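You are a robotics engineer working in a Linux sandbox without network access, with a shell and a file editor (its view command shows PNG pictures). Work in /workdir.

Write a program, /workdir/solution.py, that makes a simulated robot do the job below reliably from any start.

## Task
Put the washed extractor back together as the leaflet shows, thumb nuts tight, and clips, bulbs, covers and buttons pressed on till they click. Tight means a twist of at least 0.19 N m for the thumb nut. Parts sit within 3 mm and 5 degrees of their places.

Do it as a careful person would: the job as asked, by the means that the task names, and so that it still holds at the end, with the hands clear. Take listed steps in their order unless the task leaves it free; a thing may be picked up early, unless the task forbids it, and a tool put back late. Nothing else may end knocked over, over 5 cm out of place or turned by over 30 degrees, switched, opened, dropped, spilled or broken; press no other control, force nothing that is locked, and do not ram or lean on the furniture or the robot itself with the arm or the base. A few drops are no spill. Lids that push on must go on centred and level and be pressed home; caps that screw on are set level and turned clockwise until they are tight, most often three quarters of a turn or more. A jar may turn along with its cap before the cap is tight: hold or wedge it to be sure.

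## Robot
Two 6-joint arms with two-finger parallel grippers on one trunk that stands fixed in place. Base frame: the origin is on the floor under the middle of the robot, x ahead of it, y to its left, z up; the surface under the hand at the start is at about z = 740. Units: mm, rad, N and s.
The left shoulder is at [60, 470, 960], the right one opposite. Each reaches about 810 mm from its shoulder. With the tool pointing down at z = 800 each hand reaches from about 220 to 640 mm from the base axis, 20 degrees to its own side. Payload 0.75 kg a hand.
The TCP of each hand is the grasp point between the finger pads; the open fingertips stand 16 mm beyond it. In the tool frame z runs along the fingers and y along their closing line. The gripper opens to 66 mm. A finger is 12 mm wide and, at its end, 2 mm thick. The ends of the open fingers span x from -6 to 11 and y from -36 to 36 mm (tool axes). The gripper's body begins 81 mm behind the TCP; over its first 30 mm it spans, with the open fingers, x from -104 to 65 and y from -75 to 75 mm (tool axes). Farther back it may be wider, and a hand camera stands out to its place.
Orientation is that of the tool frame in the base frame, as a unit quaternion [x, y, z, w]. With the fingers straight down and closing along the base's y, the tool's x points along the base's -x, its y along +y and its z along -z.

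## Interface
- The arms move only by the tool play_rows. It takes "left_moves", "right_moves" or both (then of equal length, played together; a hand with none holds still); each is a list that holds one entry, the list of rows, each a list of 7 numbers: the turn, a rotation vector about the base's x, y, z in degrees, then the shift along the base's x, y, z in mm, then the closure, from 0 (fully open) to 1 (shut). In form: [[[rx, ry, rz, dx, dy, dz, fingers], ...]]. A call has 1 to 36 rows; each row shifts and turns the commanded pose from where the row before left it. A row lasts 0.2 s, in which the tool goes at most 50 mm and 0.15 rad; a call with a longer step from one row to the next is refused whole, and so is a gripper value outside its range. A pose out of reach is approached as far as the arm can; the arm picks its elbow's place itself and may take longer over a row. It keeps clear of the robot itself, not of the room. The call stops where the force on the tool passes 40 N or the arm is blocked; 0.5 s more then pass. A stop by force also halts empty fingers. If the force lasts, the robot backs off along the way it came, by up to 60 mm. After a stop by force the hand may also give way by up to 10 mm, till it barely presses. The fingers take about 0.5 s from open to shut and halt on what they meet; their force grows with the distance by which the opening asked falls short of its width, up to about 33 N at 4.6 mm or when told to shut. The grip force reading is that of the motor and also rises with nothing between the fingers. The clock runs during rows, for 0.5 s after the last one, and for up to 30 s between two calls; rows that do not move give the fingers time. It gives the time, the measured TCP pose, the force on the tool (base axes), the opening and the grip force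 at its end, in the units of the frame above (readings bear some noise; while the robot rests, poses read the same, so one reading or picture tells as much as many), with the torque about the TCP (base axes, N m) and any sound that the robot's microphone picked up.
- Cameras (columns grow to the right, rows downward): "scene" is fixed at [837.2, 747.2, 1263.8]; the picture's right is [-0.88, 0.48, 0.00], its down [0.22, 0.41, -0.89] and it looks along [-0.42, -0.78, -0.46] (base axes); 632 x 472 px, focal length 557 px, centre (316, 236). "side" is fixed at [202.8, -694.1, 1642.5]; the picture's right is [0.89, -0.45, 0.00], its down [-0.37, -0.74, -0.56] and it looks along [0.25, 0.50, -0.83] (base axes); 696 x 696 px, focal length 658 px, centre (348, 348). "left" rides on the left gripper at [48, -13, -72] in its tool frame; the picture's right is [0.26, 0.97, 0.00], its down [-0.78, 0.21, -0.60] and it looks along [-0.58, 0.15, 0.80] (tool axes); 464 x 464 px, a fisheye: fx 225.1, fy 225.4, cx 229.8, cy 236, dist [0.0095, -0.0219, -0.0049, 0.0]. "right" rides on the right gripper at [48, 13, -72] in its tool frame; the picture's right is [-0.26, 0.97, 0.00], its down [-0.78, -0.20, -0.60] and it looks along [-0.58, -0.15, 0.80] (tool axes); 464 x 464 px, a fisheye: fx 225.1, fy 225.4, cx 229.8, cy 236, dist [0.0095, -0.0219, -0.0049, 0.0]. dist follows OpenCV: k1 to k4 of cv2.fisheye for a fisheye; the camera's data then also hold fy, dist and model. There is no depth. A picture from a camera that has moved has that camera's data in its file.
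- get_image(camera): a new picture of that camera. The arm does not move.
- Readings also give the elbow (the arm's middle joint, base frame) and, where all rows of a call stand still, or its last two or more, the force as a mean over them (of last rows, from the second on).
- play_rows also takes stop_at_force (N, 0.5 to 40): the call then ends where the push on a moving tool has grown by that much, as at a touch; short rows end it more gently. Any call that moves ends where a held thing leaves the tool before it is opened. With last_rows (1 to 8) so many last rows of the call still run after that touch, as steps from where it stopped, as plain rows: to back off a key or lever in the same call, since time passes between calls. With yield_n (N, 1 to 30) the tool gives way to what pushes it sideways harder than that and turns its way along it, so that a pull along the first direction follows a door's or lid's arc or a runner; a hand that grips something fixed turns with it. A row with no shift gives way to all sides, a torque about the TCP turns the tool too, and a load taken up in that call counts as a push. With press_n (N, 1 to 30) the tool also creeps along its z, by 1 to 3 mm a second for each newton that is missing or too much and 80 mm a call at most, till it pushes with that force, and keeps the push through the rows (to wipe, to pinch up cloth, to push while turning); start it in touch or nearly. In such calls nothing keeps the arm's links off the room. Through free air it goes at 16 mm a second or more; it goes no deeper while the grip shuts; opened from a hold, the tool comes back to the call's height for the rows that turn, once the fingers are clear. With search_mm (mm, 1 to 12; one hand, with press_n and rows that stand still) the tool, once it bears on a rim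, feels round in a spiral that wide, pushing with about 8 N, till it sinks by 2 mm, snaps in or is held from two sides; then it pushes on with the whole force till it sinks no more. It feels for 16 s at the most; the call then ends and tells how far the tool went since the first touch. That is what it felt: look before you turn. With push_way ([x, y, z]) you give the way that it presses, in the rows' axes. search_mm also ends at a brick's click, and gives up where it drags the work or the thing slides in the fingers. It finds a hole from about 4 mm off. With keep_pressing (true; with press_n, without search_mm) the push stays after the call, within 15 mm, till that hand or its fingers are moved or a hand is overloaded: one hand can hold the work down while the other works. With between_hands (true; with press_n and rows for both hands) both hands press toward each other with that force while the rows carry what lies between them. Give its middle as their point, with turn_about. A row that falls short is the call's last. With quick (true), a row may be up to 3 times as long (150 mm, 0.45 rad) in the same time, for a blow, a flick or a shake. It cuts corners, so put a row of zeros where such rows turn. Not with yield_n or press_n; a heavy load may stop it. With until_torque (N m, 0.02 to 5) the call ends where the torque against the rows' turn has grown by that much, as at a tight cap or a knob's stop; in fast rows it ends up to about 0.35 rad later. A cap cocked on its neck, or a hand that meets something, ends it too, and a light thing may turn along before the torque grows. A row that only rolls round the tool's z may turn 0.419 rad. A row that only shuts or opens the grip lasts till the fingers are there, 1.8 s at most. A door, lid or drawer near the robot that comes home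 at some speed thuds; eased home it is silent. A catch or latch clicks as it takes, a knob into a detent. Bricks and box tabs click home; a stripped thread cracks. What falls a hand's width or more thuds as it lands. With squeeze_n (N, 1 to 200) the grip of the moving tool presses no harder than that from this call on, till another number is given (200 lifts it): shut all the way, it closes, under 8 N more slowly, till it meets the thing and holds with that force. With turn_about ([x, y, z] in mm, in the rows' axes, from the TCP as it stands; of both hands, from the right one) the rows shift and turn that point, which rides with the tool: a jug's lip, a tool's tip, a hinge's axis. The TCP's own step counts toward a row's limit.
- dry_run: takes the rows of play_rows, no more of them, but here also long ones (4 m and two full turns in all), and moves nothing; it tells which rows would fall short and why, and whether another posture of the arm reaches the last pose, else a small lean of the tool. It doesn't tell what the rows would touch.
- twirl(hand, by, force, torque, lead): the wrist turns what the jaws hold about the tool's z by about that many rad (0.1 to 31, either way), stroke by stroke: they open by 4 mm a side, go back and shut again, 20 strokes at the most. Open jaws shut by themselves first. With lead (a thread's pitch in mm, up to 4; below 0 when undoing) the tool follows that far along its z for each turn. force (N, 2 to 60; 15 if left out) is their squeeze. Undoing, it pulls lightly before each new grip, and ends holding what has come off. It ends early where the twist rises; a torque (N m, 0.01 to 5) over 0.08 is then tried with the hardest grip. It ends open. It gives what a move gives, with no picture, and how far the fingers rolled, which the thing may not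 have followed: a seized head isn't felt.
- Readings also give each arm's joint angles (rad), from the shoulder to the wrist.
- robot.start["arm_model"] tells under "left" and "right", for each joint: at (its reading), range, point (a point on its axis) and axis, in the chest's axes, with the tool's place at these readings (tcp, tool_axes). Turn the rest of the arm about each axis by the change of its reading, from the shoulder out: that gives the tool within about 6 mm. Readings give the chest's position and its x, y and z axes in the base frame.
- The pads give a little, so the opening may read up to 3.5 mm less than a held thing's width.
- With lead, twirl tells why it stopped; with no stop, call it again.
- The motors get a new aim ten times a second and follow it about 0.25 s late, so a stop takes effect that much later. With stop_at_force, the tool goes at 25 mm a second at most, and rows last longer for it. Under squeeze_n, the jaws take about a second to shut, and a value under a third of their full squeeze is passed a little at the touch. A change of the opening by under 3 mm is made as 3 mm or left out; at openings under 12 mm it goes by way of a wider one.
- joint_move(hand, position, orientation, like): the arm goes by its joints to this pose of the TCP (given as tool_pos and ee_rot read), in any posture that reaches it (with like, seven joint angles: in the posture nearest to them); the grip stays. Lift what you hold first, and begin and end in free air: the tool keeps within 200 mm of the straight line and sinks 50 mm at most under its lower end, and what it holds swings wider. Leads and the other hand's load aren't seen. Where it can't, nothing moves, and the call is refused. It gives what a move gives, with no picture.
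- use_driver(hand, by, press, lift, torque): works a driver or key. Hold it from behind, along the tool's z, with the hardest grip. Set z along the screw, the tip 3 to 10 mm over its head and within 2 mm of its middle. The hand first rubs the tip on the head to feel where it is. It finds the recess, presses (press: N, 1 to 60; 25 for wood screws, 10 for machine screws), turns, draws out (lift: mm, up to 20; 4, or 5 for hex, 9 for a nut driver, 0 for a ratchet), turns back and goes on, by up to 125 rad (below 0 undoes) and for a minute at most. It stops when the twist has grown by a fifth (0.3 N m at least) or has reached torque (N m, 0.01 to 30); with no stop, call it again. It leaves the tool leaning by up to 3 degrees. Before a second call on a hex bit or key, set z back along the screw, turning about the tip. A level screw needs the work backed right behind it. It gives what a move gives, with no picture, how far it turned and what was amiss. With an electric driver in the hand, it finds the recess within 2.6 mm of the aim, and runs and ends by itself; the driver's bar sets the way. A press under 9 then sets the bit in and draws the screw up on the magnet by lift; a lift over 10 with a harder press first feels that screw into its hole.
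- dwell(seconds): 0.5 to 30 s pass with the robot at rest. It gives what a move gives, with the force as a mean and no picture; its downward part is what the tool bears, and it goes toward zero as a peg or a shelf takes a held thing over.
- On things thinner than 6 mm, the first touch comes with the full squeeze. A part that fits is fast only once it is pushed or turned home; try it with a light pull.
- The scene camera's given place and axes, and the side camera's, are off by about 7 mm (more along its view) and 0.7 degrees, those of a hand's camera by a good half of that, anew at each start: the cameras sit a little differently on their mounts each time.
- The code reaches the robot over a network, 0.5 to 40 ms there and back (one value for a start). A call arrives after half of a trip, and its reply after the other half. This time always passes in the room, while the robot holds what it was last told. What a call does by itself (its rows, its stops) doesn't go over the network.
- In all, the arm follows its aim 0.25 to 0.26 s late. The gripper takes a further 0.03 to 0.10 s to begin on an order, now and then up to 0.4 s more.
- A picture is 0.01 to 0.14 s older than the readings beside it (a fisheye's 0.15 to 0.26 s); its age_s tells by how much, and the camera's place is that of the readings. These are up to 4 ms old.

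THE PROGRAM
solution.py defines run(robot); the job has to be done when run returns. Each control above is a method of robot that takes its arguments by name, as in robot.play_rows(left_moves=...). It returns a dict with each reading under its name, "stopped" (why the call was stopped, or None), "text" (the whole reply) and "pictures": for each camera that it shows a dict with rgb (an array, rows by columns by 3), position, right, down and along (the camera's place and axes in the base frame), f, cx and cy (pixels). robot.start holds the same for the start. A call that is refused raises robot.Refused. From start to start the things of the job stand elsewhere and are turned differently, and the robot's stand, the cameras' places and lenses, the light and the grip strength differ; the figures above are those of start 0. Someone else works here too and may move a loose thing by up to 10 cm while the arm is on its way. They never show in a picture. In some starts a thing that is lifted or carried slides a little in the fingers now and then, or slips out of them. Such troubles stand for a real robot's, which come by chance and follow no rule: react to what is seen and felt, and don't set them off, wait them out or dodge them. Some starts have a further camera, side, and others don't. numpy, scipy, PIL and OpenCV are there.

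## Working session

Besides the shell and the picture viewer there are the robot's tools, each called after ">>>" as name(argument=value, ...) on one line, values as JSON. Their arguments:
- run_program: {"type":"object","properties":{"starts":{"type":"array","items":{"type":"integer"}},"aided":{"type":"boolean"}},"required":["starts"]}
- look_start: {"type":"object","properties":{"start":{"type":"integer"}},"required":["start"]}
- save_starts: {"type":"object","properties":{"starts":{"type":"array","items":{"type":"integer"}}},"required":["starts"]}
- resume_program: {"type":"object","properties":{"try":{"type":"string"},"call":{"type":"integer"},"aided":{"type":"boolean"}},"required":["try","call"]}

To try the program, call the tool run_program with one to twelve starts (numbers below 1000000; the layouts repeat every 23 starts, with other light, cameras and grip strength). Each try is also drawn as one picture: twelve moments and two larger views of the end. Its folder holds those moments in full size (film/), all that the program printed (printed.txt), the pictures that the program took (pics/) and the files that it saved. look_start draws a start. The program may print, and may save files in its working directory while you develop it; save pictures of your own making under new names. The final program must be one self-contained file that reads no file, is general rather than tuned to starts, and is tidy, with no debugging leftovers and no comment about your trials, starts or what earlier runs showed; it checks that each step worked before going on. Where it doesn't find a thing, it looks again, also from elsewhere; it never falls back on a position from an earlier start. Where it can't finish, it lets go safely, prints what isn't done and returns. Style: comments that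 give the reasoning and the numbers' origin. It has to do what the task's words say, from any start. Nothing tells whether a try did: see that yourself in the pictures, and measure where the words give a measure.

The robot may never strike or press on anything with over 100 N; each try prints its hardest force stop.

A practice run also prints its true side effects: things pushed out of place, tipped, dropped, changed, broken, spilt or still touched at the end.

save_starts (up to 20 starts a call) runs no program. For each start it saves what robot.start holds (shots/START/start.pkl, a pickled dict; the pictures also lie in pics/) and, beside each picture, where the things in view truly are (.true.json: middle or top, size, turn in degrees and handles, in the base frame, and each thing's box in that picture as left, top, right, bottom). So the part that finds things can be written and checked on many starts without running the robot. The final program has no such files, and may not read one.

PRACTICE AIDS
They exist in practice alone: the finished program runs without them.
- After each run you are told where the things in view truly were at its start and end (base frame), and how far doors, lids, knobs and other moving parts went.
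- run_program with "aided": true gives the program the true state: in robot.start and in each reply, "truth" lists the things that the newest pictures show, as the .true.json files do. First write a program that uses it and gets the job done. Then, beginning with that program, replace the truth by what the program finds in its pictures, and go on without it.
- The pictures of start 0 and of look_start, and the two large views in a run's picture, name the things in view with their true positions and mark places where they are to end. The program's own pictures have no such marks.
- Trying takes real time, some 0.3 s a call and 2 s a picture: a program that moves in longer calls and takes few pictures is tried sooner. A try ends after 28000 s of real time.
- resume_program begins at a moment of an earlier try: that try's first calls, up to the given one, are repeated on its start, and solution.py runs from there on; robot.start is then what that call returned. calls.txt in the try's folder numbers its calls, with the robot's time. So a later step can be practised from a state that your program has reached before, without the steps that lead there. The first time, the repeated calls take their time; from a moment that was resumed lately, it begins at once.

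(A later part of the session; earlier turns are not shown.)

```bash
cd /workdir && python3 - <<'EOF'
import cv2,numpy as np
ims=[]
for f in ['0792_find','0807_find','0831_find','0843_find','0901_find','0907_find','0926_find','0769_find']:
    im=cv2.imread(f'/workdir/runs/029_start186/o/{f}.jpg').astype(int); m=(im[...,2]-im[...,1]>90)&(im[...,2]-im[...,0]>90)&(im[...,1]<70); y,x=np.median(np.argwhere(m),0).astype(int)
    c=cv2.copyMakeBorder(im.astype(np.uint8),120,120,120,120,0)[y:y+240,x:x+240]; c=cv2.resize(c,(360,360)); cv2.putText(c,f[:4],(5,20),0,.7,(255,255,255),2); ims.append(c)
cv2.imwrite('/workdir/v/m1.png',np.vstack([np.hstack(ims[:4]),np.hstack(ims[4:])]))
EOF
sed -n 200,263p src/35_parts.py; sed -n 1,60p src/70_plan.py
```

```text
    in_view = picture.sees(apply(best.pose, kind.rims[:, :3]), things).mean()
    return Sighting(kind, best.pose, kind.clearness(picture, edges, best) * min(1, leeway * kind.likeness(picture, best.pose, things)) * min(1, 1.3 * in_view))


def guard_spin(picture, T, things):
    """By how much the guard is turned about its axis against T; the pads let it spin on its round
    knob. From near by, its spokes help the ears to tell."""
    def edges(S):
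        return GUARD.edges(picture, things, False)(S) + [(SPOKES[picture.unhidden(apply(S, SPOKES[:, :3]), [(GUARD.solids[1:2], S), *things])], None)]

    def fit(S):
        return Fit(picture, S, edges, (4, 3, 2, 2), S, [2, 2, 2, 2 * DEG, 2 * DEG, 3 * DEG], doubt=0.3)

    spins = [T @ pose(rot_z(a * DEG)) for a in range(-30, 31, 2)]
    return gap(T, GUARD.locate(picture, edges, spins, spread_out(3, 1, *T[:3, :2].T), fit, lambda S: 0.1 * abs(gap(T, S)[5])).pose)[5]


def fit_held(picture, kind, guess, pad, body, pushed):
    """Fit a part between the pads. It can slide there and pivot about their closing line, but
    hardly move otherwise; it is taken to have stayed as it was unless the picture says it hasn't.
    A small part pivots only when it is pushed, and its outline tells only a wide angle."""
    things = [(BODY, body)]
    if kind is CHARCOAL:  # a dark well's rim and ledge look just like its outline
        picture = picture.without([apply(body, rectangle(*well, z, half, 57.15)[:, :3]) for well in WELLS for z, half in ((0, 42), (-7, 36))])
    edges, axes, wide = kind.edges(picture, things, kind not in PALE), picture.tool[:3, :3], kind.radius > 25

    def fit(T, slide=3.0, pivot=4.0 if wide else 1.0):
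        return Fit(picture, T, edges, (4, 3, 2, 2), T, [slide, 0.7, slide, 0.7 * DEG, pivot * DEG, 1.2 * DEG], axes, doubt=0.3)

    def odds(T):
        return 5 * norm(gap(guess, T)[3:]) / kind.radius

    if kind is GUARD:
        guess = guess @ pose(rot_z(guard_spin(picture, guess, things)))
    still = fit(guess, 1.0, 2.5 if wide else 1.0)
    if still.support > 0.88:
        return still
    angles = range(-48, 49, 4) if wide else [a for a in range(-48, 49, 6) if a == 0 or pushed and abs(a) > 15]
    pivots = [turned(guess, from_rotvec(axes[:, 1] * a * DEG), pad) for a in angles]
    moved = kind.locate(picture, edges, pivots, spread_out(10.5, 1.5, axes[:, 0], axes[:, 2]), fit, odds)
    return moved if moved.support > still.support + 0.07 + odds(moved.pose) else still


def detect(picture, kinds, around, span, things):
    """The parts of these kinds that the picture shows within a span of a place, each with a merit."""
    out, plans = [], {}
    for kind in kinds:
        height = 5 if kind.solids[0].high < 10 else 18 if kind.solids[0].high >= 28 else 10
        if height not in plans:
            plans[height] = PlanView(picture, height, around, span, things)
        mixes = [kind.tone] + [LIGHT] * (kind is GUARD)  # on the grey table it differs in lightness alone
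        for middle, yaw in (blob for mix in mixes for blob in plans[height].blobs(kind, mix)):
            floor = floor_under(picture, middle, kind.radius)
            upright = pose(rot_z(yaw), [*middle[:2], floor])
            if kind is BULB:  # the blob is its glass alone
                guesses = [(lying(kind, middle, 0, floor), 6, range(0, 360, 20)), (upright, 9, (0,))]
            else:  # the cup is so tall and the guard so open that their blobs tell little
                guesses = [(upright, *{CUP: (12, range(0, 180, 12)), GUARD: (6, range(0, 180, 9))}.get(kind, (0, (0,))))]
            out += [fit_resting(picture, kind, T, things, off, turns) for T, off, turns in guesses if kind.likeness(picture, T, things) > 0.05]
    for sighting in out:  # on its side, seen from its end, a bulb looks much as if it stood
        sighting.merit *= 0.65 if sighting.kind is BULB and not is_lying(sighting.pose) else 1
    return [s for s in out if s.merit > 0.25]


# ----------------------------------------------------------------------------------------------
# Grips, and the room that they need
# ----------------------------------------------------------------------------------------------

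TILTS = (0, 8, 15, 21, 27, 32, 36, 40, 44, 48, 52, -10, -20, -28, -35)
STEEP = (40, 44, 48, 52, 56, 60, -40, -45)  # a lying part is stood up by leaning the hand the other way
BULB_GRIP = 18.5  # the pads' middle over its foot
ALL_ROUND = range(0, 360, 15)
# How a standing part is gripped: the lowest fingertip's height over its foot, and the width
# between the pads for each heading of the hand in the part's frame.
TAB = {90: 8, 270: 8, 0: 39, 180: 39}
GRIPS = {kind: (tip, width if isinstance(width, dict) else dict.fromkeys(ALL_ROUND, width)) for kind, tip, width in (
    (IMPELLER, 7, 22), (GUARD, 8, 22), (CHARCOAL, 12, TAB), (GREASE, 10, {90: 8, 270: 8, 0: 44, 180: 44}), (CUP, 22, {0: 33, 180: 33}),
    (NUT, 4, 24.6), (CLIP, 8, 15.6), (BULB, 14, 16), (COVER, 15, 43), *((b, 7, 20) for b in BUTTONS.values()))}
HOLLOWS = {IMPELLER: [Cylinder(41, 3, 99)]}
ROBOT_BASE = [Box(180, 700, 0, 880)]  # the hand is kept out of this by the arm's own control


def edge_points(corners, pairs, step):
    return np.vstack([np.linspace(corners[a], corners[b], int(norm(corners[a] - corners[b]) / step) + 2) for a, b in pairs])


def box_points(low, high, step):
    axes = [np.linspace(a, b, int((b - a) / step) + 2) for a, b in zip(low, high)]
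    return np.stack(np.meshgrid(*axes), -1).reshape(-1, 3)


# A finger is a wedge. The side that its own camera can't see is as thick as the other one.
FAR_SIDE = np.array([(-0.8, 0, 16), (-0.8, 2, 16), (-23, 5, -30), (-22, 20, -30), (-31, 9, -62), (-31, 24, -62)])
FINGER_POINTS = np.vstack([edge_points(BLADE, ((0, 1), (2, 3), (1, 6), (2, 5), (5, 8)), 6), KNUCKLE,
                           edge_points(FAR_SIDE, ((0, 2), (1, 3), (2, 3), (2, 4), (3, 5)), 6)])
# The gripper's body fills its given bounds only as a cross: the rail, a housing, the camera.
HAND_POINTS = np.vstack([box_points((-24, -75, -111), (24, 75, -77), 14), box_points((-104, -24, -130), (-45, 24, -91), 14),
                         *(np.linspace((x, -25, z), (x, 25, z), 7) for x, z in ((45, -75), (56, -68), (66, -77), (58, -90)))])


@functools.cache
def hand_cloud(opening):
    """Points on the gripper, and the room that each should have: more the farther it is from the tips."""
    points = np.vstack([*both_fingers(FINGER_POINTS, opening), HAND_POINTS])
    return points, 1.5 + 0.04 * np.linalg.norm(points - [4, 0, 16], axis=1).clip(0, 100) * (points[:, 2] < 8)


def tilt_of(T):
    """In degrees; above 0 the camera is on the hand's lower side."""
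    return np.degrees(np.arctan2(-T[..., 2, 0], -T[..., 2, 2]))


@functools.cache
def grasp(kind, heading, tilt):
    """The tool's pose in the frame of a standing part."""
    R = tool_axes(heading * DEG, tilt * DEG)
    drop = -((BLADE[:2] - PAD) @ R[2]).min()
    return pose(R, (GRIPS[kind][0] + drop if kind is not BULB else BULB_GRIP) * UP - R @ PAD)


@dataclasses.dataclass
class Grip:
    """A tool pose on a part. Two grips have the same key if the part sits alike in the fingers.
    Askew, the pads turn the part as they close; lift is how far over its place it is let go."""
```

View /workdir/v/m1.png

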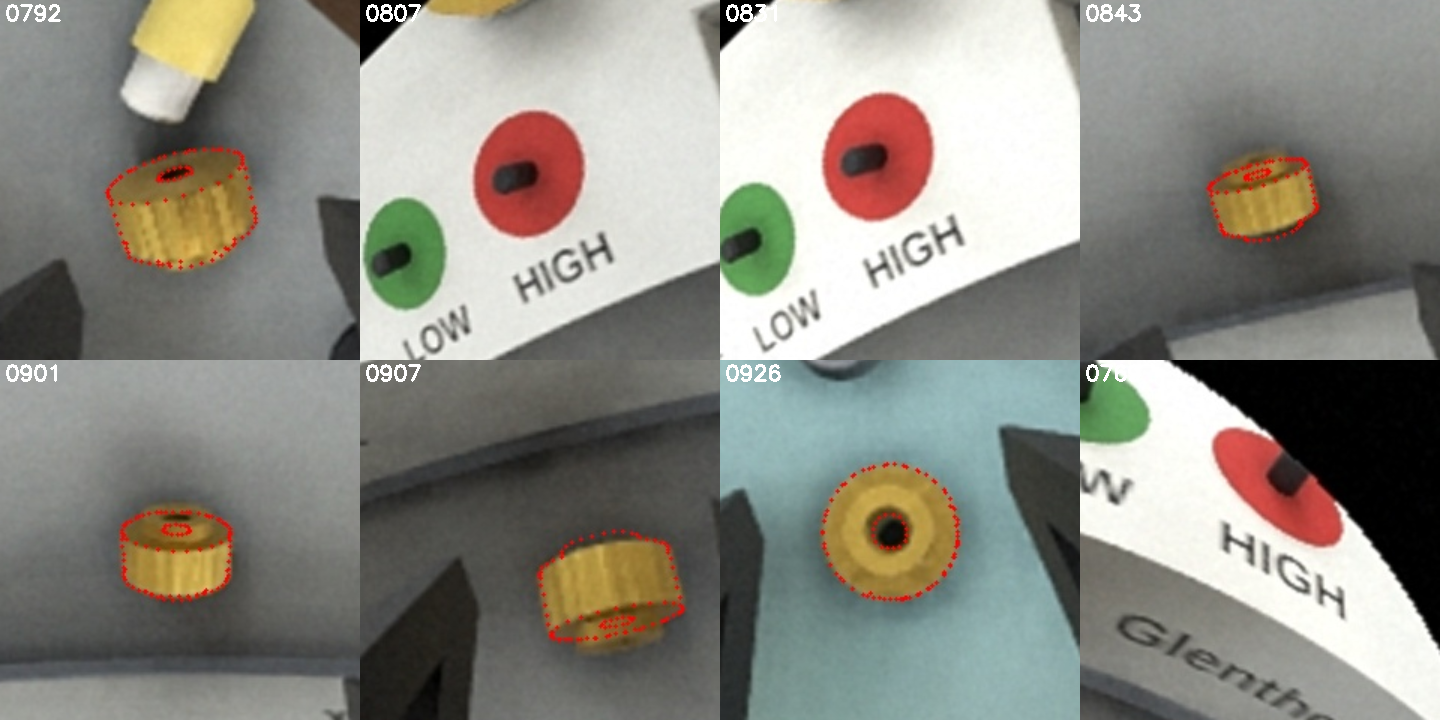

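```bash
cd /workdir && cat dev/ev_find.py | head -40; cat dev/rec.py; grep -n "class Fit" -A62 src/20_picture.py; grep -n "def strengths" -A16 src/20_picture.py
```

```text
import sys; sys.path.insert(0,'/workdir/dev')
from ds import *
rows=collections.defaultdict(list); bad=[]
for d in items('find',kinds=sys.argv[1:] or None):
    k,p=d['kind'],d['picture']; mid=(0,0,k.height/2)
    things=[(BODY,d['body']),(LEAFLET,d['leaflet'])]+[(a.solids,T) for a,T in d['parts']]
    t=true_part(d,apply(d['before'],mid),d['body'],14)
    if not t or (t['tilt']>3 and k is not BULB) or not p.sees(np.array([t['at']]),things)[0] or norm(p.pose[:3,3]-t['at'])>230: continue
    t0=time.time(); s=fit_resting(p,k,d['before'],things,12,(-10,-5,0,5,10) if k is not BULB else (-20,-10,0,10,20,160,170,180,190,200)); t0=time.time()-t0
    def err(T):
        e=apply(T,mid)-t['at']; y=wrap(yaw_of(T)-t['yaw']*DEG,np.pi)/DEG if k.period else 0
        return np.r_[rot_z(-heading_of(p.tool))@e,y]
    sh,c=k.evidence(p,k.edges(p,things,k is not GUARD),s.pose,np.zeros((1,3)))
    r=np.r_[err(s.pose),s.fit.support,sh[0]/max(c[0],1),k.likeness(p,s.pose,things),s.in_view,s.fit.swell,t0]; rows[k.name].append(r)
    if s.fit.support<.66 or norm(r[:2])>8 or abs(r[3])>2.5: bad.append((d,s,r))
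np.set_printoptions(precision=2)
for k,v in rows.items():
    v=np.array(v); print(k[:9],len(v),'err',np.median(v[:,:4],0),v[:,:4].std(0),'p5 sup,ev,like,view',np.percentile(v[:,4:8],5,0),'swell',v[:,8].mean().round(2),v[:,8].std().round(2),'t',v[:,9].mean().round(2))
print(len(bad))
bad=bad[::max(1,len(bad)//15)][:15]
if bad: mont([overlay(d['picture'],[(d['kind'],s.pose)],crop=int(40+4*d['kind'].radius),scale=2 if d['kind'].radius>30 else 4,text=d['id']+' %.1f %.1f y%.0f s%.2f'%(*r[:2],r[3],r[4])) for d,s,r in bad],'/workdir/v/m1.png',5,380)
import pickle,time,numpy as np
class Rec:
    """logging proxy: replies (without pixels) go to log.pkl, one pickle per call"""
    def __init__(s,robot,echo=False):
        s.r=robot; s.start=robot.start; s.Refused=robot.Refused; s.f=open('log.pkl','wb'); s.n=0; s.echo=echo; s.truth=robot.start.get('truth'); s.t=0; s.tag=''
        pickle.dump(('start',{},robot.start,''),s.f)
    def __getattr__(s,name):
        def call(**kw):
            r=getattr(s.r,name)(**kw); s.n+=1; s.t=r.get('time_s',s.t)
            if r.get('truth'): s.truth=r['truth']
            pickle.dump((name,kw,{k:v for k,v in r.items() if k!="text" or name!="get_image"},s.tag),s.f); s.f.flush()
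            if name!='get_image':
                ex=[l for l in r['text'].split('\n') if not l.startswith(('time_s','left_','right_','chest','left joints','right joints'))]
                if ex and s.echo: print(f'   [{s.n} {name} t={s.t}]',' | '.join(ex))
            return r
        return call
def load(d):
    f=open(f'/workdir/runs/{d}/log.pkl','rb'); o=[]
    while True:
        try: o.append(pickle.load(f))
        except EOFError: return o
class Replay:
    """gives the logged replies in order, whatever is asked"""
    def __init__(s,run):
        s.L=load(run); s.start=s.L[0][2]; s.i=0; s.Refused=RuntimeError; s.tag=''
    def __getattr__(s,name):
        def call(**kw):
            s.i+=1
            while s.L[s.i][0]!=name: s.i+=1
            return s.L[s.i][2]
        return call
    def things(s):
        out={}
        for n,kw,r,t in s.L[:s.i+1]:
            for t in r.get('truth') or []: out[(t['name'],tuple(t['centre']))]=t
        return list(out.values())
238:class Fit:
239-    """A thing's pose refined on the edges of a picture, looked for within so many pixels, round
240-    after round. `edges(T)` gives them, as pairs of samples and the tone that shows them. The prior
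241-    is a pose and its spread along and about the given axes. Blur and shading make a thing look a
242-    little larger or smaller (`bleed`, in px, give or take `doubt`), which says nothing of its distance."""
243-
244-    def __init__(self, picture, T, edges, reaches, prior, spread, axes=np.eye(3), bleed=0.0, doubt=0.01):
245-        own = np.eye(7) / np.r_[spread, doubt][:, None]
246-        own[:6, :6] = own[:6, :6] @ np.kron(np.eye(2), axes.T @ T[:3, :3])
247-        stiffness = information = own.T @ own
248-        self.pose, self.support, self.count = T, 0.0, 0
249-        for reach in reaches:
250-            groups = [(samples[picture.sees(apply(self.pose, samples[:, :3]))], tone) for samples, tone in edges(self.pose)]
251-            seen = [picture.offsets(self.pose, samples, reach, tone) for samples, tone in groups if len(samples)]
252-            if not seen:
253-                break
254-            offset, slope, J = (np.concatenate(x) for x in zip(*seen))
255-            offset, J = offset + bleed, np.c_[J, np.ones(len(J))]
256-            trust, pull, x = np.clip((slope - 2.5) / 10, 0, 1), np.r_[gap(self.pose, prior), 0], np.zeros(7)  # grain stays under 2.5
257-            for share in (1, 0.5, 0.3, 0.2):  # outliers lose their say step by step
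258-                weight = 2 * trust / (1 + ((offset - J @ x) / max(reach * share, 0.6)) ** 2) ** 2
259-                information = J.T @ (J * weight[:, None]) + stiffness
260-                x = np.linalg.solve(information, J.T @ (weight * offset) + stiffness @ pull)
261-            self.pose = self.pose @ small(x[:6])
262-            agree = np.minimum(4 * trust, 1) * (np.abs(offset - J @ x) < 0.9)
263-            self.support, self.count = float(agree.mean()), len(offset)
264-        self.information = information[:6, :6]
265-
193:    def strengths(self, T, edges, shifts, tone, contrast):
194-        """For each shift of a thing at T and each of its edge samples: how much of its contrast
195-        the picture has there (0 to 1), and whether the fingers leave it in view."""
196-        P = apply(T, edges[:, :3])
197-        along = self.pixels(P + 0.1 * edges[:, 3:] @ T[:3, :3].T) - self.pixels(P)
198-        across = 1.8 * along[:, ::-1] * [1, -1] / (np.linalg.norm(along, axis=1, keepdims=True) + 1e-9)
199-        uv, image = self.pixels(P + shifts[:, None]), self.texture if tone is MESH else self.logs
200-        step = self.sample(image, uv + across) - self.sample(image, uv - across)
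201-        if tone is MESH:
202-            strength = step / 25
203-        else:
204-            strength = np.linalg.norm(step, axis=2) / 0.3 if tone is None else step @ np.float32(tone) / min(0.7 * contrast, 0.4)
205-        return strength.clip(0, 1), self.sample(self.free, uv)
206-
207-    def offsets(self, T, edges, reach, tone):
208-        """For each edge sample of a thing at T (base frame): how far along its normal the picture
209-        has an edge (px), how steep that is, and how the offset changes with a small motion of the
```

```bash
cd /workdir && wc -l src/*.py && cat src/77_fallen.py && grep -n "def " src/80_carry.py src/90_job.py src/35_parts.py
```

```text
   207 src/10_geometry.py
   265 src/20_picture.py
   100 src/30_body.py
   263 src/35_parts.py
   254 src/40_arm.py
    72 src/60_survey.py
   115 src/65_scene.py
   210 src/70_plan.py
   295 src/72_planner.py
    36 src/75_steps.py
   156 src/77_fallen.py
   397 src/80_carry.py
   326 src/90_job.py
  2696 total
# ----------------------------------------------------------------------------------------------
# Parts that have fallen: they may lie on the body or in it, on their side, or lean on something
# ----------------------------------------------------------------------------------------------

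# Where a part looks as `resemblance` asks, and what of it hides that.
PATCHES = {GREASE: ([Box(35.5, 50.5, 3, 5)], GREASE.solids[1:]), GUARD: (GUARD.solids[:1] + GUARD.solids[2:], GUARD.solids[1:2]), BULB: (BULB.toned, BULB.plain)}
RIPPLED = {GUARD: (GUARD, GREASE, CHARCOAL, IMPELLER), GREASE: (GUARD, GREASE, IMPELLER)}  # what looks like their bars or mesh


def resemblance(picture, kind):
    """For each pixel, from -1 to 1: whether it looks like the part. A grey part is told by its
    mesh or its bars, which a closing and an opening wipe out, while they leave plain edges alone."""
    colour = (np.exp(picture.logs) - 15).clip(1) / picture.cast
    dark = (2.5 * (2.1 - colour.mean(2) / picture.black)).clip(-1, 1)
    if kind in RIPPLED:
        size, least = (7, 0.09) if kind is GREASE else (13, 0.17)
        light, (disc, wider) = np.log(picture.raw.mean(2, dtype=np.float32) + 15), (cv2.getStructuringElement(cv2.MORPH_ELLIPSE, (n, n)) for n in (size, size + 4))
        ripple = cv2.morphologyEx(light, cv2.MORPH_CLOSE, disc) - cv2.morphologyEx(light, cv2.MORPH_OPEN, disc)
        ripple = cv2.morphologyEx(cv2.blur(ripple, (3, 3)), cv2.MORPH_OPEN, wider)
        return np.minimum(3 * np.log(ripple / least + 1e-6), 1 if kind is GUARD else -dark).clip(-1, 1)
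    if kind is CHARCOAL:
        return cv2.morphologyEx(dark, cv2.MORPH_CLOSE, np.ones((5, 5)))  # its mesh has light threads
    off = np.linalg.norm(300 * colour / colour.sum(2, keepdims=True) - kind.colour, axis=2) / (7 + 0.2 * norm(kind.colour - 100))
    return np.minimum(dark, 4 - off).clip(-1) if kind.tone is DARK else (2 * (1.7 - off)).clip(-1, 1)


def lookalikes(scene, kind):
    """The known things that could be taken for the part."""
    marks = [Cylinder(14, -1, 1, *place) for colour, place in DISCS.items() if BUTTONS[colour].tone is kind.tone]
    marks += [Cylinder(18, 0, 9, *place) for place in SOCKETS if kind.tone is DARK or kind is GUARD]
    stands = [(STAND, pose(p=spot)) for spot in scene.ground.stands if kind.tone is DARK]
    return [(marks, scene.body), *stands] + [(other.solids, T) for other, T in scene.parts() if other.tone is kind.tone or other in RIPPLED.get(kind, ())]


class Relief:
    """How high all that is known reaches, over each spot of the table."""
    STEP, CORNER, CEILING = 2.0, np.array([180, -800]), TABLE + 300

    def __init__(self, scene):
        grid, obstacles = level_grid(self.CORNER, (900, 800), self.CEILING, self.STEP), scene.obstacles()
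        P = grid.reshape(-1, 3)
        top = np.full(len(P), TABLE)
        for T in scene.ground.trays:
            top[TRAY.beside(apply(inverse(T), P)) < 0] += TRAY_FLOOR
        for (solids, hollows, back), low, high in zip(obstacles.things, obstacles.low, obstacles.high):
            near = np.flatnonzero(((P > low - 1) & (P < high + 1))[:, :2].all(1))
            own = apply(back, P[near])
            fall = np.min([np.where(np.less(*ends), ends[0], np.inf) for ends in (passage(s, own, 0 * own - back[:3, 2]) for s in solids)], 0)
            for hollow in hollows:
                fall = np.where(hollow.beside(own) < 0, np.maximum(fall, own[:, 2] - hollow.low), fall)
            top[near] = np.maximum(top[near], self.CEILING - fall)
        self.top = top.reshape(grid.shape[:2])

    def at(self, P):
        column, row = np.moveaxis(np.round((P[..., :2] - self.CORNER) / self.STEP).astype(int), -1, 0)
        return self.top[row.clip(0, self.top.shape[0] - 1), column.clip(0, self.top.shape[1] - 1)]

    def met_by(self, eye, rays):
        """Where rays from the eye come down."""
        P = eye + rays * (TABLE - eye[2]) / rays[:, 2:]
        for z in np.arange(TABLE + 1, TABLE + 110, 1.5):
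            higher = eye + rays * (z - eye[2]) / rays[:, 2:]
            under = self.at(higher) > z
            P[under] = higher[under]
        return P


class Traces:
    """Every other pixel of a picture: where its ray comes down, and how it votes on whether it
    shows the part. What can't be told from the part has no vote."""

    def __init__(self, picture, kind, scene, relief):
        uv = np.stack(np.meshgrid(*(np.arange(0, n, 2) for n in picture.raw.shape[1::-1])), -1)
        self.eye, rays = picture.pose[:3, 3], picture.ray(uv) @ picture.pose[:3, :3].T
        counts = (picture.free[::2, ::2] > 0) & (rays[..., 2] < -0.45)
        self.ends = self.eye + 200 * rays
        self.ends[counts] = P = relief.met_by(self.eye, rays[counts])
        on_table = (P[:, 0] > scene.ground.front - 25) & (relief.at(P) < TABLE + 100) & picture.unhidden(P + 3 * rays[counts], [(LEAFLET, scene.leaflet)])
        doubtful = np.zeros(counts.shape, np.uint8)
        doubtful[counts] = ~picture.unhidden(P + 30 * rays[counts], lookalikes(scene, kind))
        counts[counts] = on_table
        self.votes = counts * resemblance(picture, kind)[::2, ::2]
        self.votes[(cv2.dilate(doubtful, np.ones((5, 5))) > 0) & (self.votes > 0)] = 0
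        self.areas = (2 / picture.focal[0] * np.linalg.norm(self.ends - self.eye, axis=2)) ** 2  # of each, square to its ray

    def blots(self, kind):
        """The middles of the patches that may be the part, the likeliest first."""
        size = 3 if kind.radius < 25 else 5
        count, labels = cv2.connectedComponents(cv2.morphologyEx((self.votes > 0.3).astype(np.uint8), cv2.MORPH_OPEN, np.ones((size, size))))
        shares = np.bincount(labels.ravel(), self.areas.ravel(), count) / (2.2 * kind.radius ** 2)
        likely = sorted((i for i in range(1, count) if 0.2 < shares[i] < 6), key=lambda i: abs(np.log(shares[i])))
        return [np.median(self.ends[labels == i], 0) for i in likely]

    def near(self, place, span):
        """Some hundred rays that pass a place: their ends, the eye, and their votes by the area they stand for."""
        rays = self.ends - self.eye
        passing = np.linalg.norm(np.cross(place - self.eye, rays), axis=2) < span * np.linalg.norm(rays, axis=2)
        every = int(np.sqrt(passing.sum() / 700)) + 1
        chosen = (passing & (self.votes != 0))[::every, ::every]
        ends, votes = self.ends[::every, ::every][chosen], self.votes[::every, ::every][chosen]
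        return ends, 0 * ends + self.eye, votes * every ** 2 * self.areas[passing].mean() if passing.any() else votes


def match_outline(kind, traces, relief, place, base):
    """The resting pose near a place, leaning from a base turn, that covers most of the votes for
    the part and fewest of those against it, and its worth. Found by breeding from the best of a
    crowd; each of the crowd is a shift and a turn, with the height counted from where it would rest."""
    random, span = np.random.default_rng(0), kind.radius
    ends, eyes, votes = (np.concatenate(x) for x in zip(*(some.near(place, 1.5 * span + 12) for some in traces)))
    patch, blank = PATCHES.get(kind, (kind.solids, []))
    points = (np.vstack([footprint(kind), kind.rims[kind.rims[:, 2] > 0, :3][::4]]) * [0.94, 0.94, 1] - kind.height / 2 * UP) @ base.T

    def poses(crowd):
        R = (Rotation.from_rotvec(crowd[:, 3:] * [1, 1, 0]) * Rotation.from_rotvec(crowd[:, 3:] * UP)).as_matrix()
        middle, P = place * [1, 1, 0] + crowd[:, :3], points @ R.transpose(0, 2, 1)
        middle[:, 2] += (relief.at(P + middle[:, None]) - P[..., 2]).max(1)
        return R @ base, middle

    def scores(crowd):
        R, middle = poses(crowd)
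        P, E = (((X - middle[:, None]) @ R + kind.height / 2 * UP).reshape(-1, 3) for X in (ends, eyes))
        covered = (hidden(patch, P, E) & ~hidden(blank, P, E)).reshape(len(crowd), -1)
        toppling = middle[:, 2] - poses(crowd * [1, 1, 1, 0, 0, 1])[1][:, 2]  # level, it would lie so much lower
        unlikely = 0.01 * toppling.clip(0) + 0.06 * np.hypot(*crowd[:, 3:5].T) + 0.003 * crowd[:, 2] ** 2
        return covered @ votes / (2.2 * span ** 2 * len(traces)) - unlikely

    spread = np.array([0.35 * span + 4, 0.35 * span + 4, 2, 0.3, 0.3, 0.6])
    crowd = random.normal(0, spread, (700, 6)) * [1, 1, 1, 1, 1, 4]
    worth = scores(crowd)
    for share in np.geomspace(0.6, 0.03, 22):
        kept = np.argsort(-worth)[:int(12 + 50 * share)]
        young = crowd[random.choice(kept, 120)] + share * random.normal(0, spread, (120, 6))
        young = young[np.hypot(*young[:, 3:5].T) < 48 * DEG]
        crowd, worth = np.vstack([crowd[kept], young]), np.r_[worth[kept], scores(young)]
    best = crowd[[worth.argmax()]]
    level = best * [1, 1, 0, 0, 0, 1]
    if span * np.hypot(*best[0, 3:5]) < 3 and abs(poses(level)[1] - poses(best)[1]).max() < 4:  # too little to tell
        best = level
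    (R,), (middle,) = poses(best)
    return pose(R, middle - kind.height / 2 * R[:, 2]), worth.max()


def fallen_part(kind, pictures, traces, scene, relief, place):
    """The part near a place, by its outline in all the pictures and its edges in the last two; or None."""
    for T in (scene.body @ seat.at(seat.rest) for seats in STEPS for seat in seats if seat.kind is kind):  # in a well, the outline tells little
        fits = (fit_resting(picture, kind, T, scene.things(), leeway=3) for picture in pictures[-2:])
        if norm(T[:2, 3] - place[:2]) < kind.radius and all(seen.merit > 0.7 and coincide(seen.pose, T) for seen in fits):
            return Sighting(kind, T, 1.0)
    bases = [np.eye(3)] + [rot_y(np.pi / 2)] * (kind in (BULB, NUT))
    T, worth = max((match_outline(kind, traces, relief, place, base) for base in bases), key=lambda found: found[1])
    turns = (0, 180) if is_lying(T) else range(0, 180, 9) if kind is GUARD else (-5, 0, 5)
    seen = max((fit_resting(picture, kind, T, scene.things(), 4.5, turns, leeway=3) for picture in pictures[-2:]), key=lambda s: s.merit)
    note(None, pictures[-1], "fallen", (kind, seen.pose), worth=worth, merit=seen.merit, at=seen.middle, lean=lean_of(seen.pose) / DEG)
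    return seen if worth > 0.25 and seen.merit > 0.45 else None


src/80_carry.py:16:    def __init__(self, job, part, move):
src/80_carry.py:26:    def find(self, span):
src/80_carry.py:44:    def pick(self):
src/80_carry.py:58:    def take_in_place(self, z):
src/80_carry.py:73:    def close_on(self, tool, T=None):
src/80_carry.py:92:    def check_hold(self):
src/80_carry.py:96:    def let_go(self, opening):
src/80_carry.py:110:    def bring(self, tool):
src/80_carry.py:114:    def look(self, at_body=True):
src/80_carry.py:126:    def see_body(self, picture, T):
src/80_carry.py:131:    def allows(self, tool):
src/80_carry.py:136:    def set_down(self, planned, goal, opening):
src/80_carry.py:157:    def tool_at(self, z):
src/80_carry.py:161:    def offset(self):
src/80_carry.py:165:    def aim(self, z, within=None, tries=0):
src/80_carry.py:170:    def lower(self, depth):
src/80_carry.py:181:    def caught(self):
src/80_carry.py:191:    def offer(self, insist):
src/80_carry.py:216:    def is_in(self, depth):
src/80_carry.py:220:    def draw_out(self):
src/80_carry.py:232:    def insert(self):
src/80_carry.py:255:    def clicked(self):
src/80_carry.py:259:    def popped_another(self):
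src/80_carry.py:262:    def press_home(self):
src/80_carry.py:273:    def inspect(self, z):
src/80_carry.py:293:    def __init__(self, job, nut, sweep, seat, z):
src/80_carry.py:298:    def tool(self, heading, lift=0.0):
src/80_carry.py:301:    def turn_to(self, heading, lift, push=0):
src/80_carry.py:306:    def twist(self):
src/80_carry.py:312:    def stroke(self, high, low, lift):
src/80_carry.py:347:    def holds_nut(self):
src/80_carry.py:350:    def tighten(self):
src/80_carry.py:375:    def slide(self, shift):
src/90_job.py:10:def route(arm, goal, points, obstacles):
src/90_job.py:12:    def lifted(T, back=0):
src/90_job.py:16:    def upright(T):
src/90_job.py:33:    def __init__(self, robot):
src/90_job.py:42:    def go(self, arm, goal, load=NO_LOAD, skip=None):
src/90_job.py:51:    def stand_clear(self, arms):
src/90_job.py:56:    def travel(self, arm, goal, load=NO_LOAD, skip=None):
src/90_job.py:63:    def look_round(self):
src/90_job.py:74:    def see_body(self, picture, things):
src/90_job.py:89:    def look_down(self, spot, arm=None):
src/90_job.py:99:    def nearer_arm(self, spot):
src/90_job.py:102:    def find_body(self, first):
src/90_job.py:111:    def lose(self, part, place, how):
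src/90_job.py:116:    def search(self):
src/90_job.py:133:    def examine(self, kind, picture, examined):
src/90_job.py:151:    def advance(self, seats):
src/90_job.py:173:    def carry_out(self, part, move):
src/90_job.py:185:    def tick_off(self, part, seat):
src/90_job.py:190:    def reopen(self, kind, place):
src/90_job.py:198:    def make_fast(self, carry):
src/90_job.py:227:    def take_again(self, part, seat):
src/90_job.py:237:    def take_out(self, part, seat, next_seat):
src/90_job.py:248:    def screw_down(self, nut, seat):
src/90_job.py:264:    def slide_body(self, shift):
src/90_job.py:280:    def pull_nearer(self):
src/90_job.py:287:    def push_back(self):
src/90_job.py:293:    def tidy_up(self):
src/90_job.py:303:    def fill(self, seats):
src/90_job.py:315:def run(robot):
src/35_parts.py:18:    def __init__(self, name, solids, marks, face, colour, tone, contrast, period=0.0, plain=()):
src/35_parts.py:25:    def edges(self, picture, things=(), toned=True):
src/35_parts.py:27:        def in_view(T):
src/35_parts.py:36:    def evidence(self, picture, edges, T, shifts):
src/35_parts.py:45:    def locate(self, picture, edges, guesses, shifts, fit, odds=None):
src/35_parts.py:49:        def score(T, shifts=np.zeros((1, 3))):
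src/35_parts.py:57:    def clearness(self, picture, edges, fit):
src/35_parts.py:64:    def likeness(self, picture, T, things=()):
src/35_parts.py:77:def button(name, colour, tone, contrast):
src/35_parts.py:102:def aligned(kind, T, like):
src/35_parts.py:110:    def __init__(self, kind, T, merit):
src/35_parts.py:115:    def middle(self):
src/35_parts.py:119:def is_lying(T):
src/35_parts.py:123:def lying(kind, middle, yaw, floor):
src/35_parts.py:129:def floor_under(picture, middle, radius):
src/35_parts.py:140:    def __init__(self, picture, height, around, span, things):
src/35_parts.py:149:    def blobs(self, kind, mix):
src/35_parts.py:167:def footprints(kind, step):
src/35_parts.py:176:def spread_out(span, step, first, second):
src/35_parts.py:182:def way_up(T):
src/35_parts.py:187:def fit_resting(picture, kind, guess, things, span=0.0, turns=(0,), leeway=1.0):
src/35_parts.py:195:    def fit(T):
src/35_parts.py:204:def guard_spin(picture, T, things):
src/35_parts.py:207:    def edges(S):
src/35_parts.py:210:    def fit(S):
src/35_parts.py:217:def fit_held(picture, kind, guess, pad, body, pushed):
src/35_parts.py:226:    def fit(T, slide=3.0, pivot=4.0 if wide else 1.0):
src/35_parts.py:229:    def odds(T):
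src/35_parts.py:243:def detect(picture, kinds, around, span, things):
```

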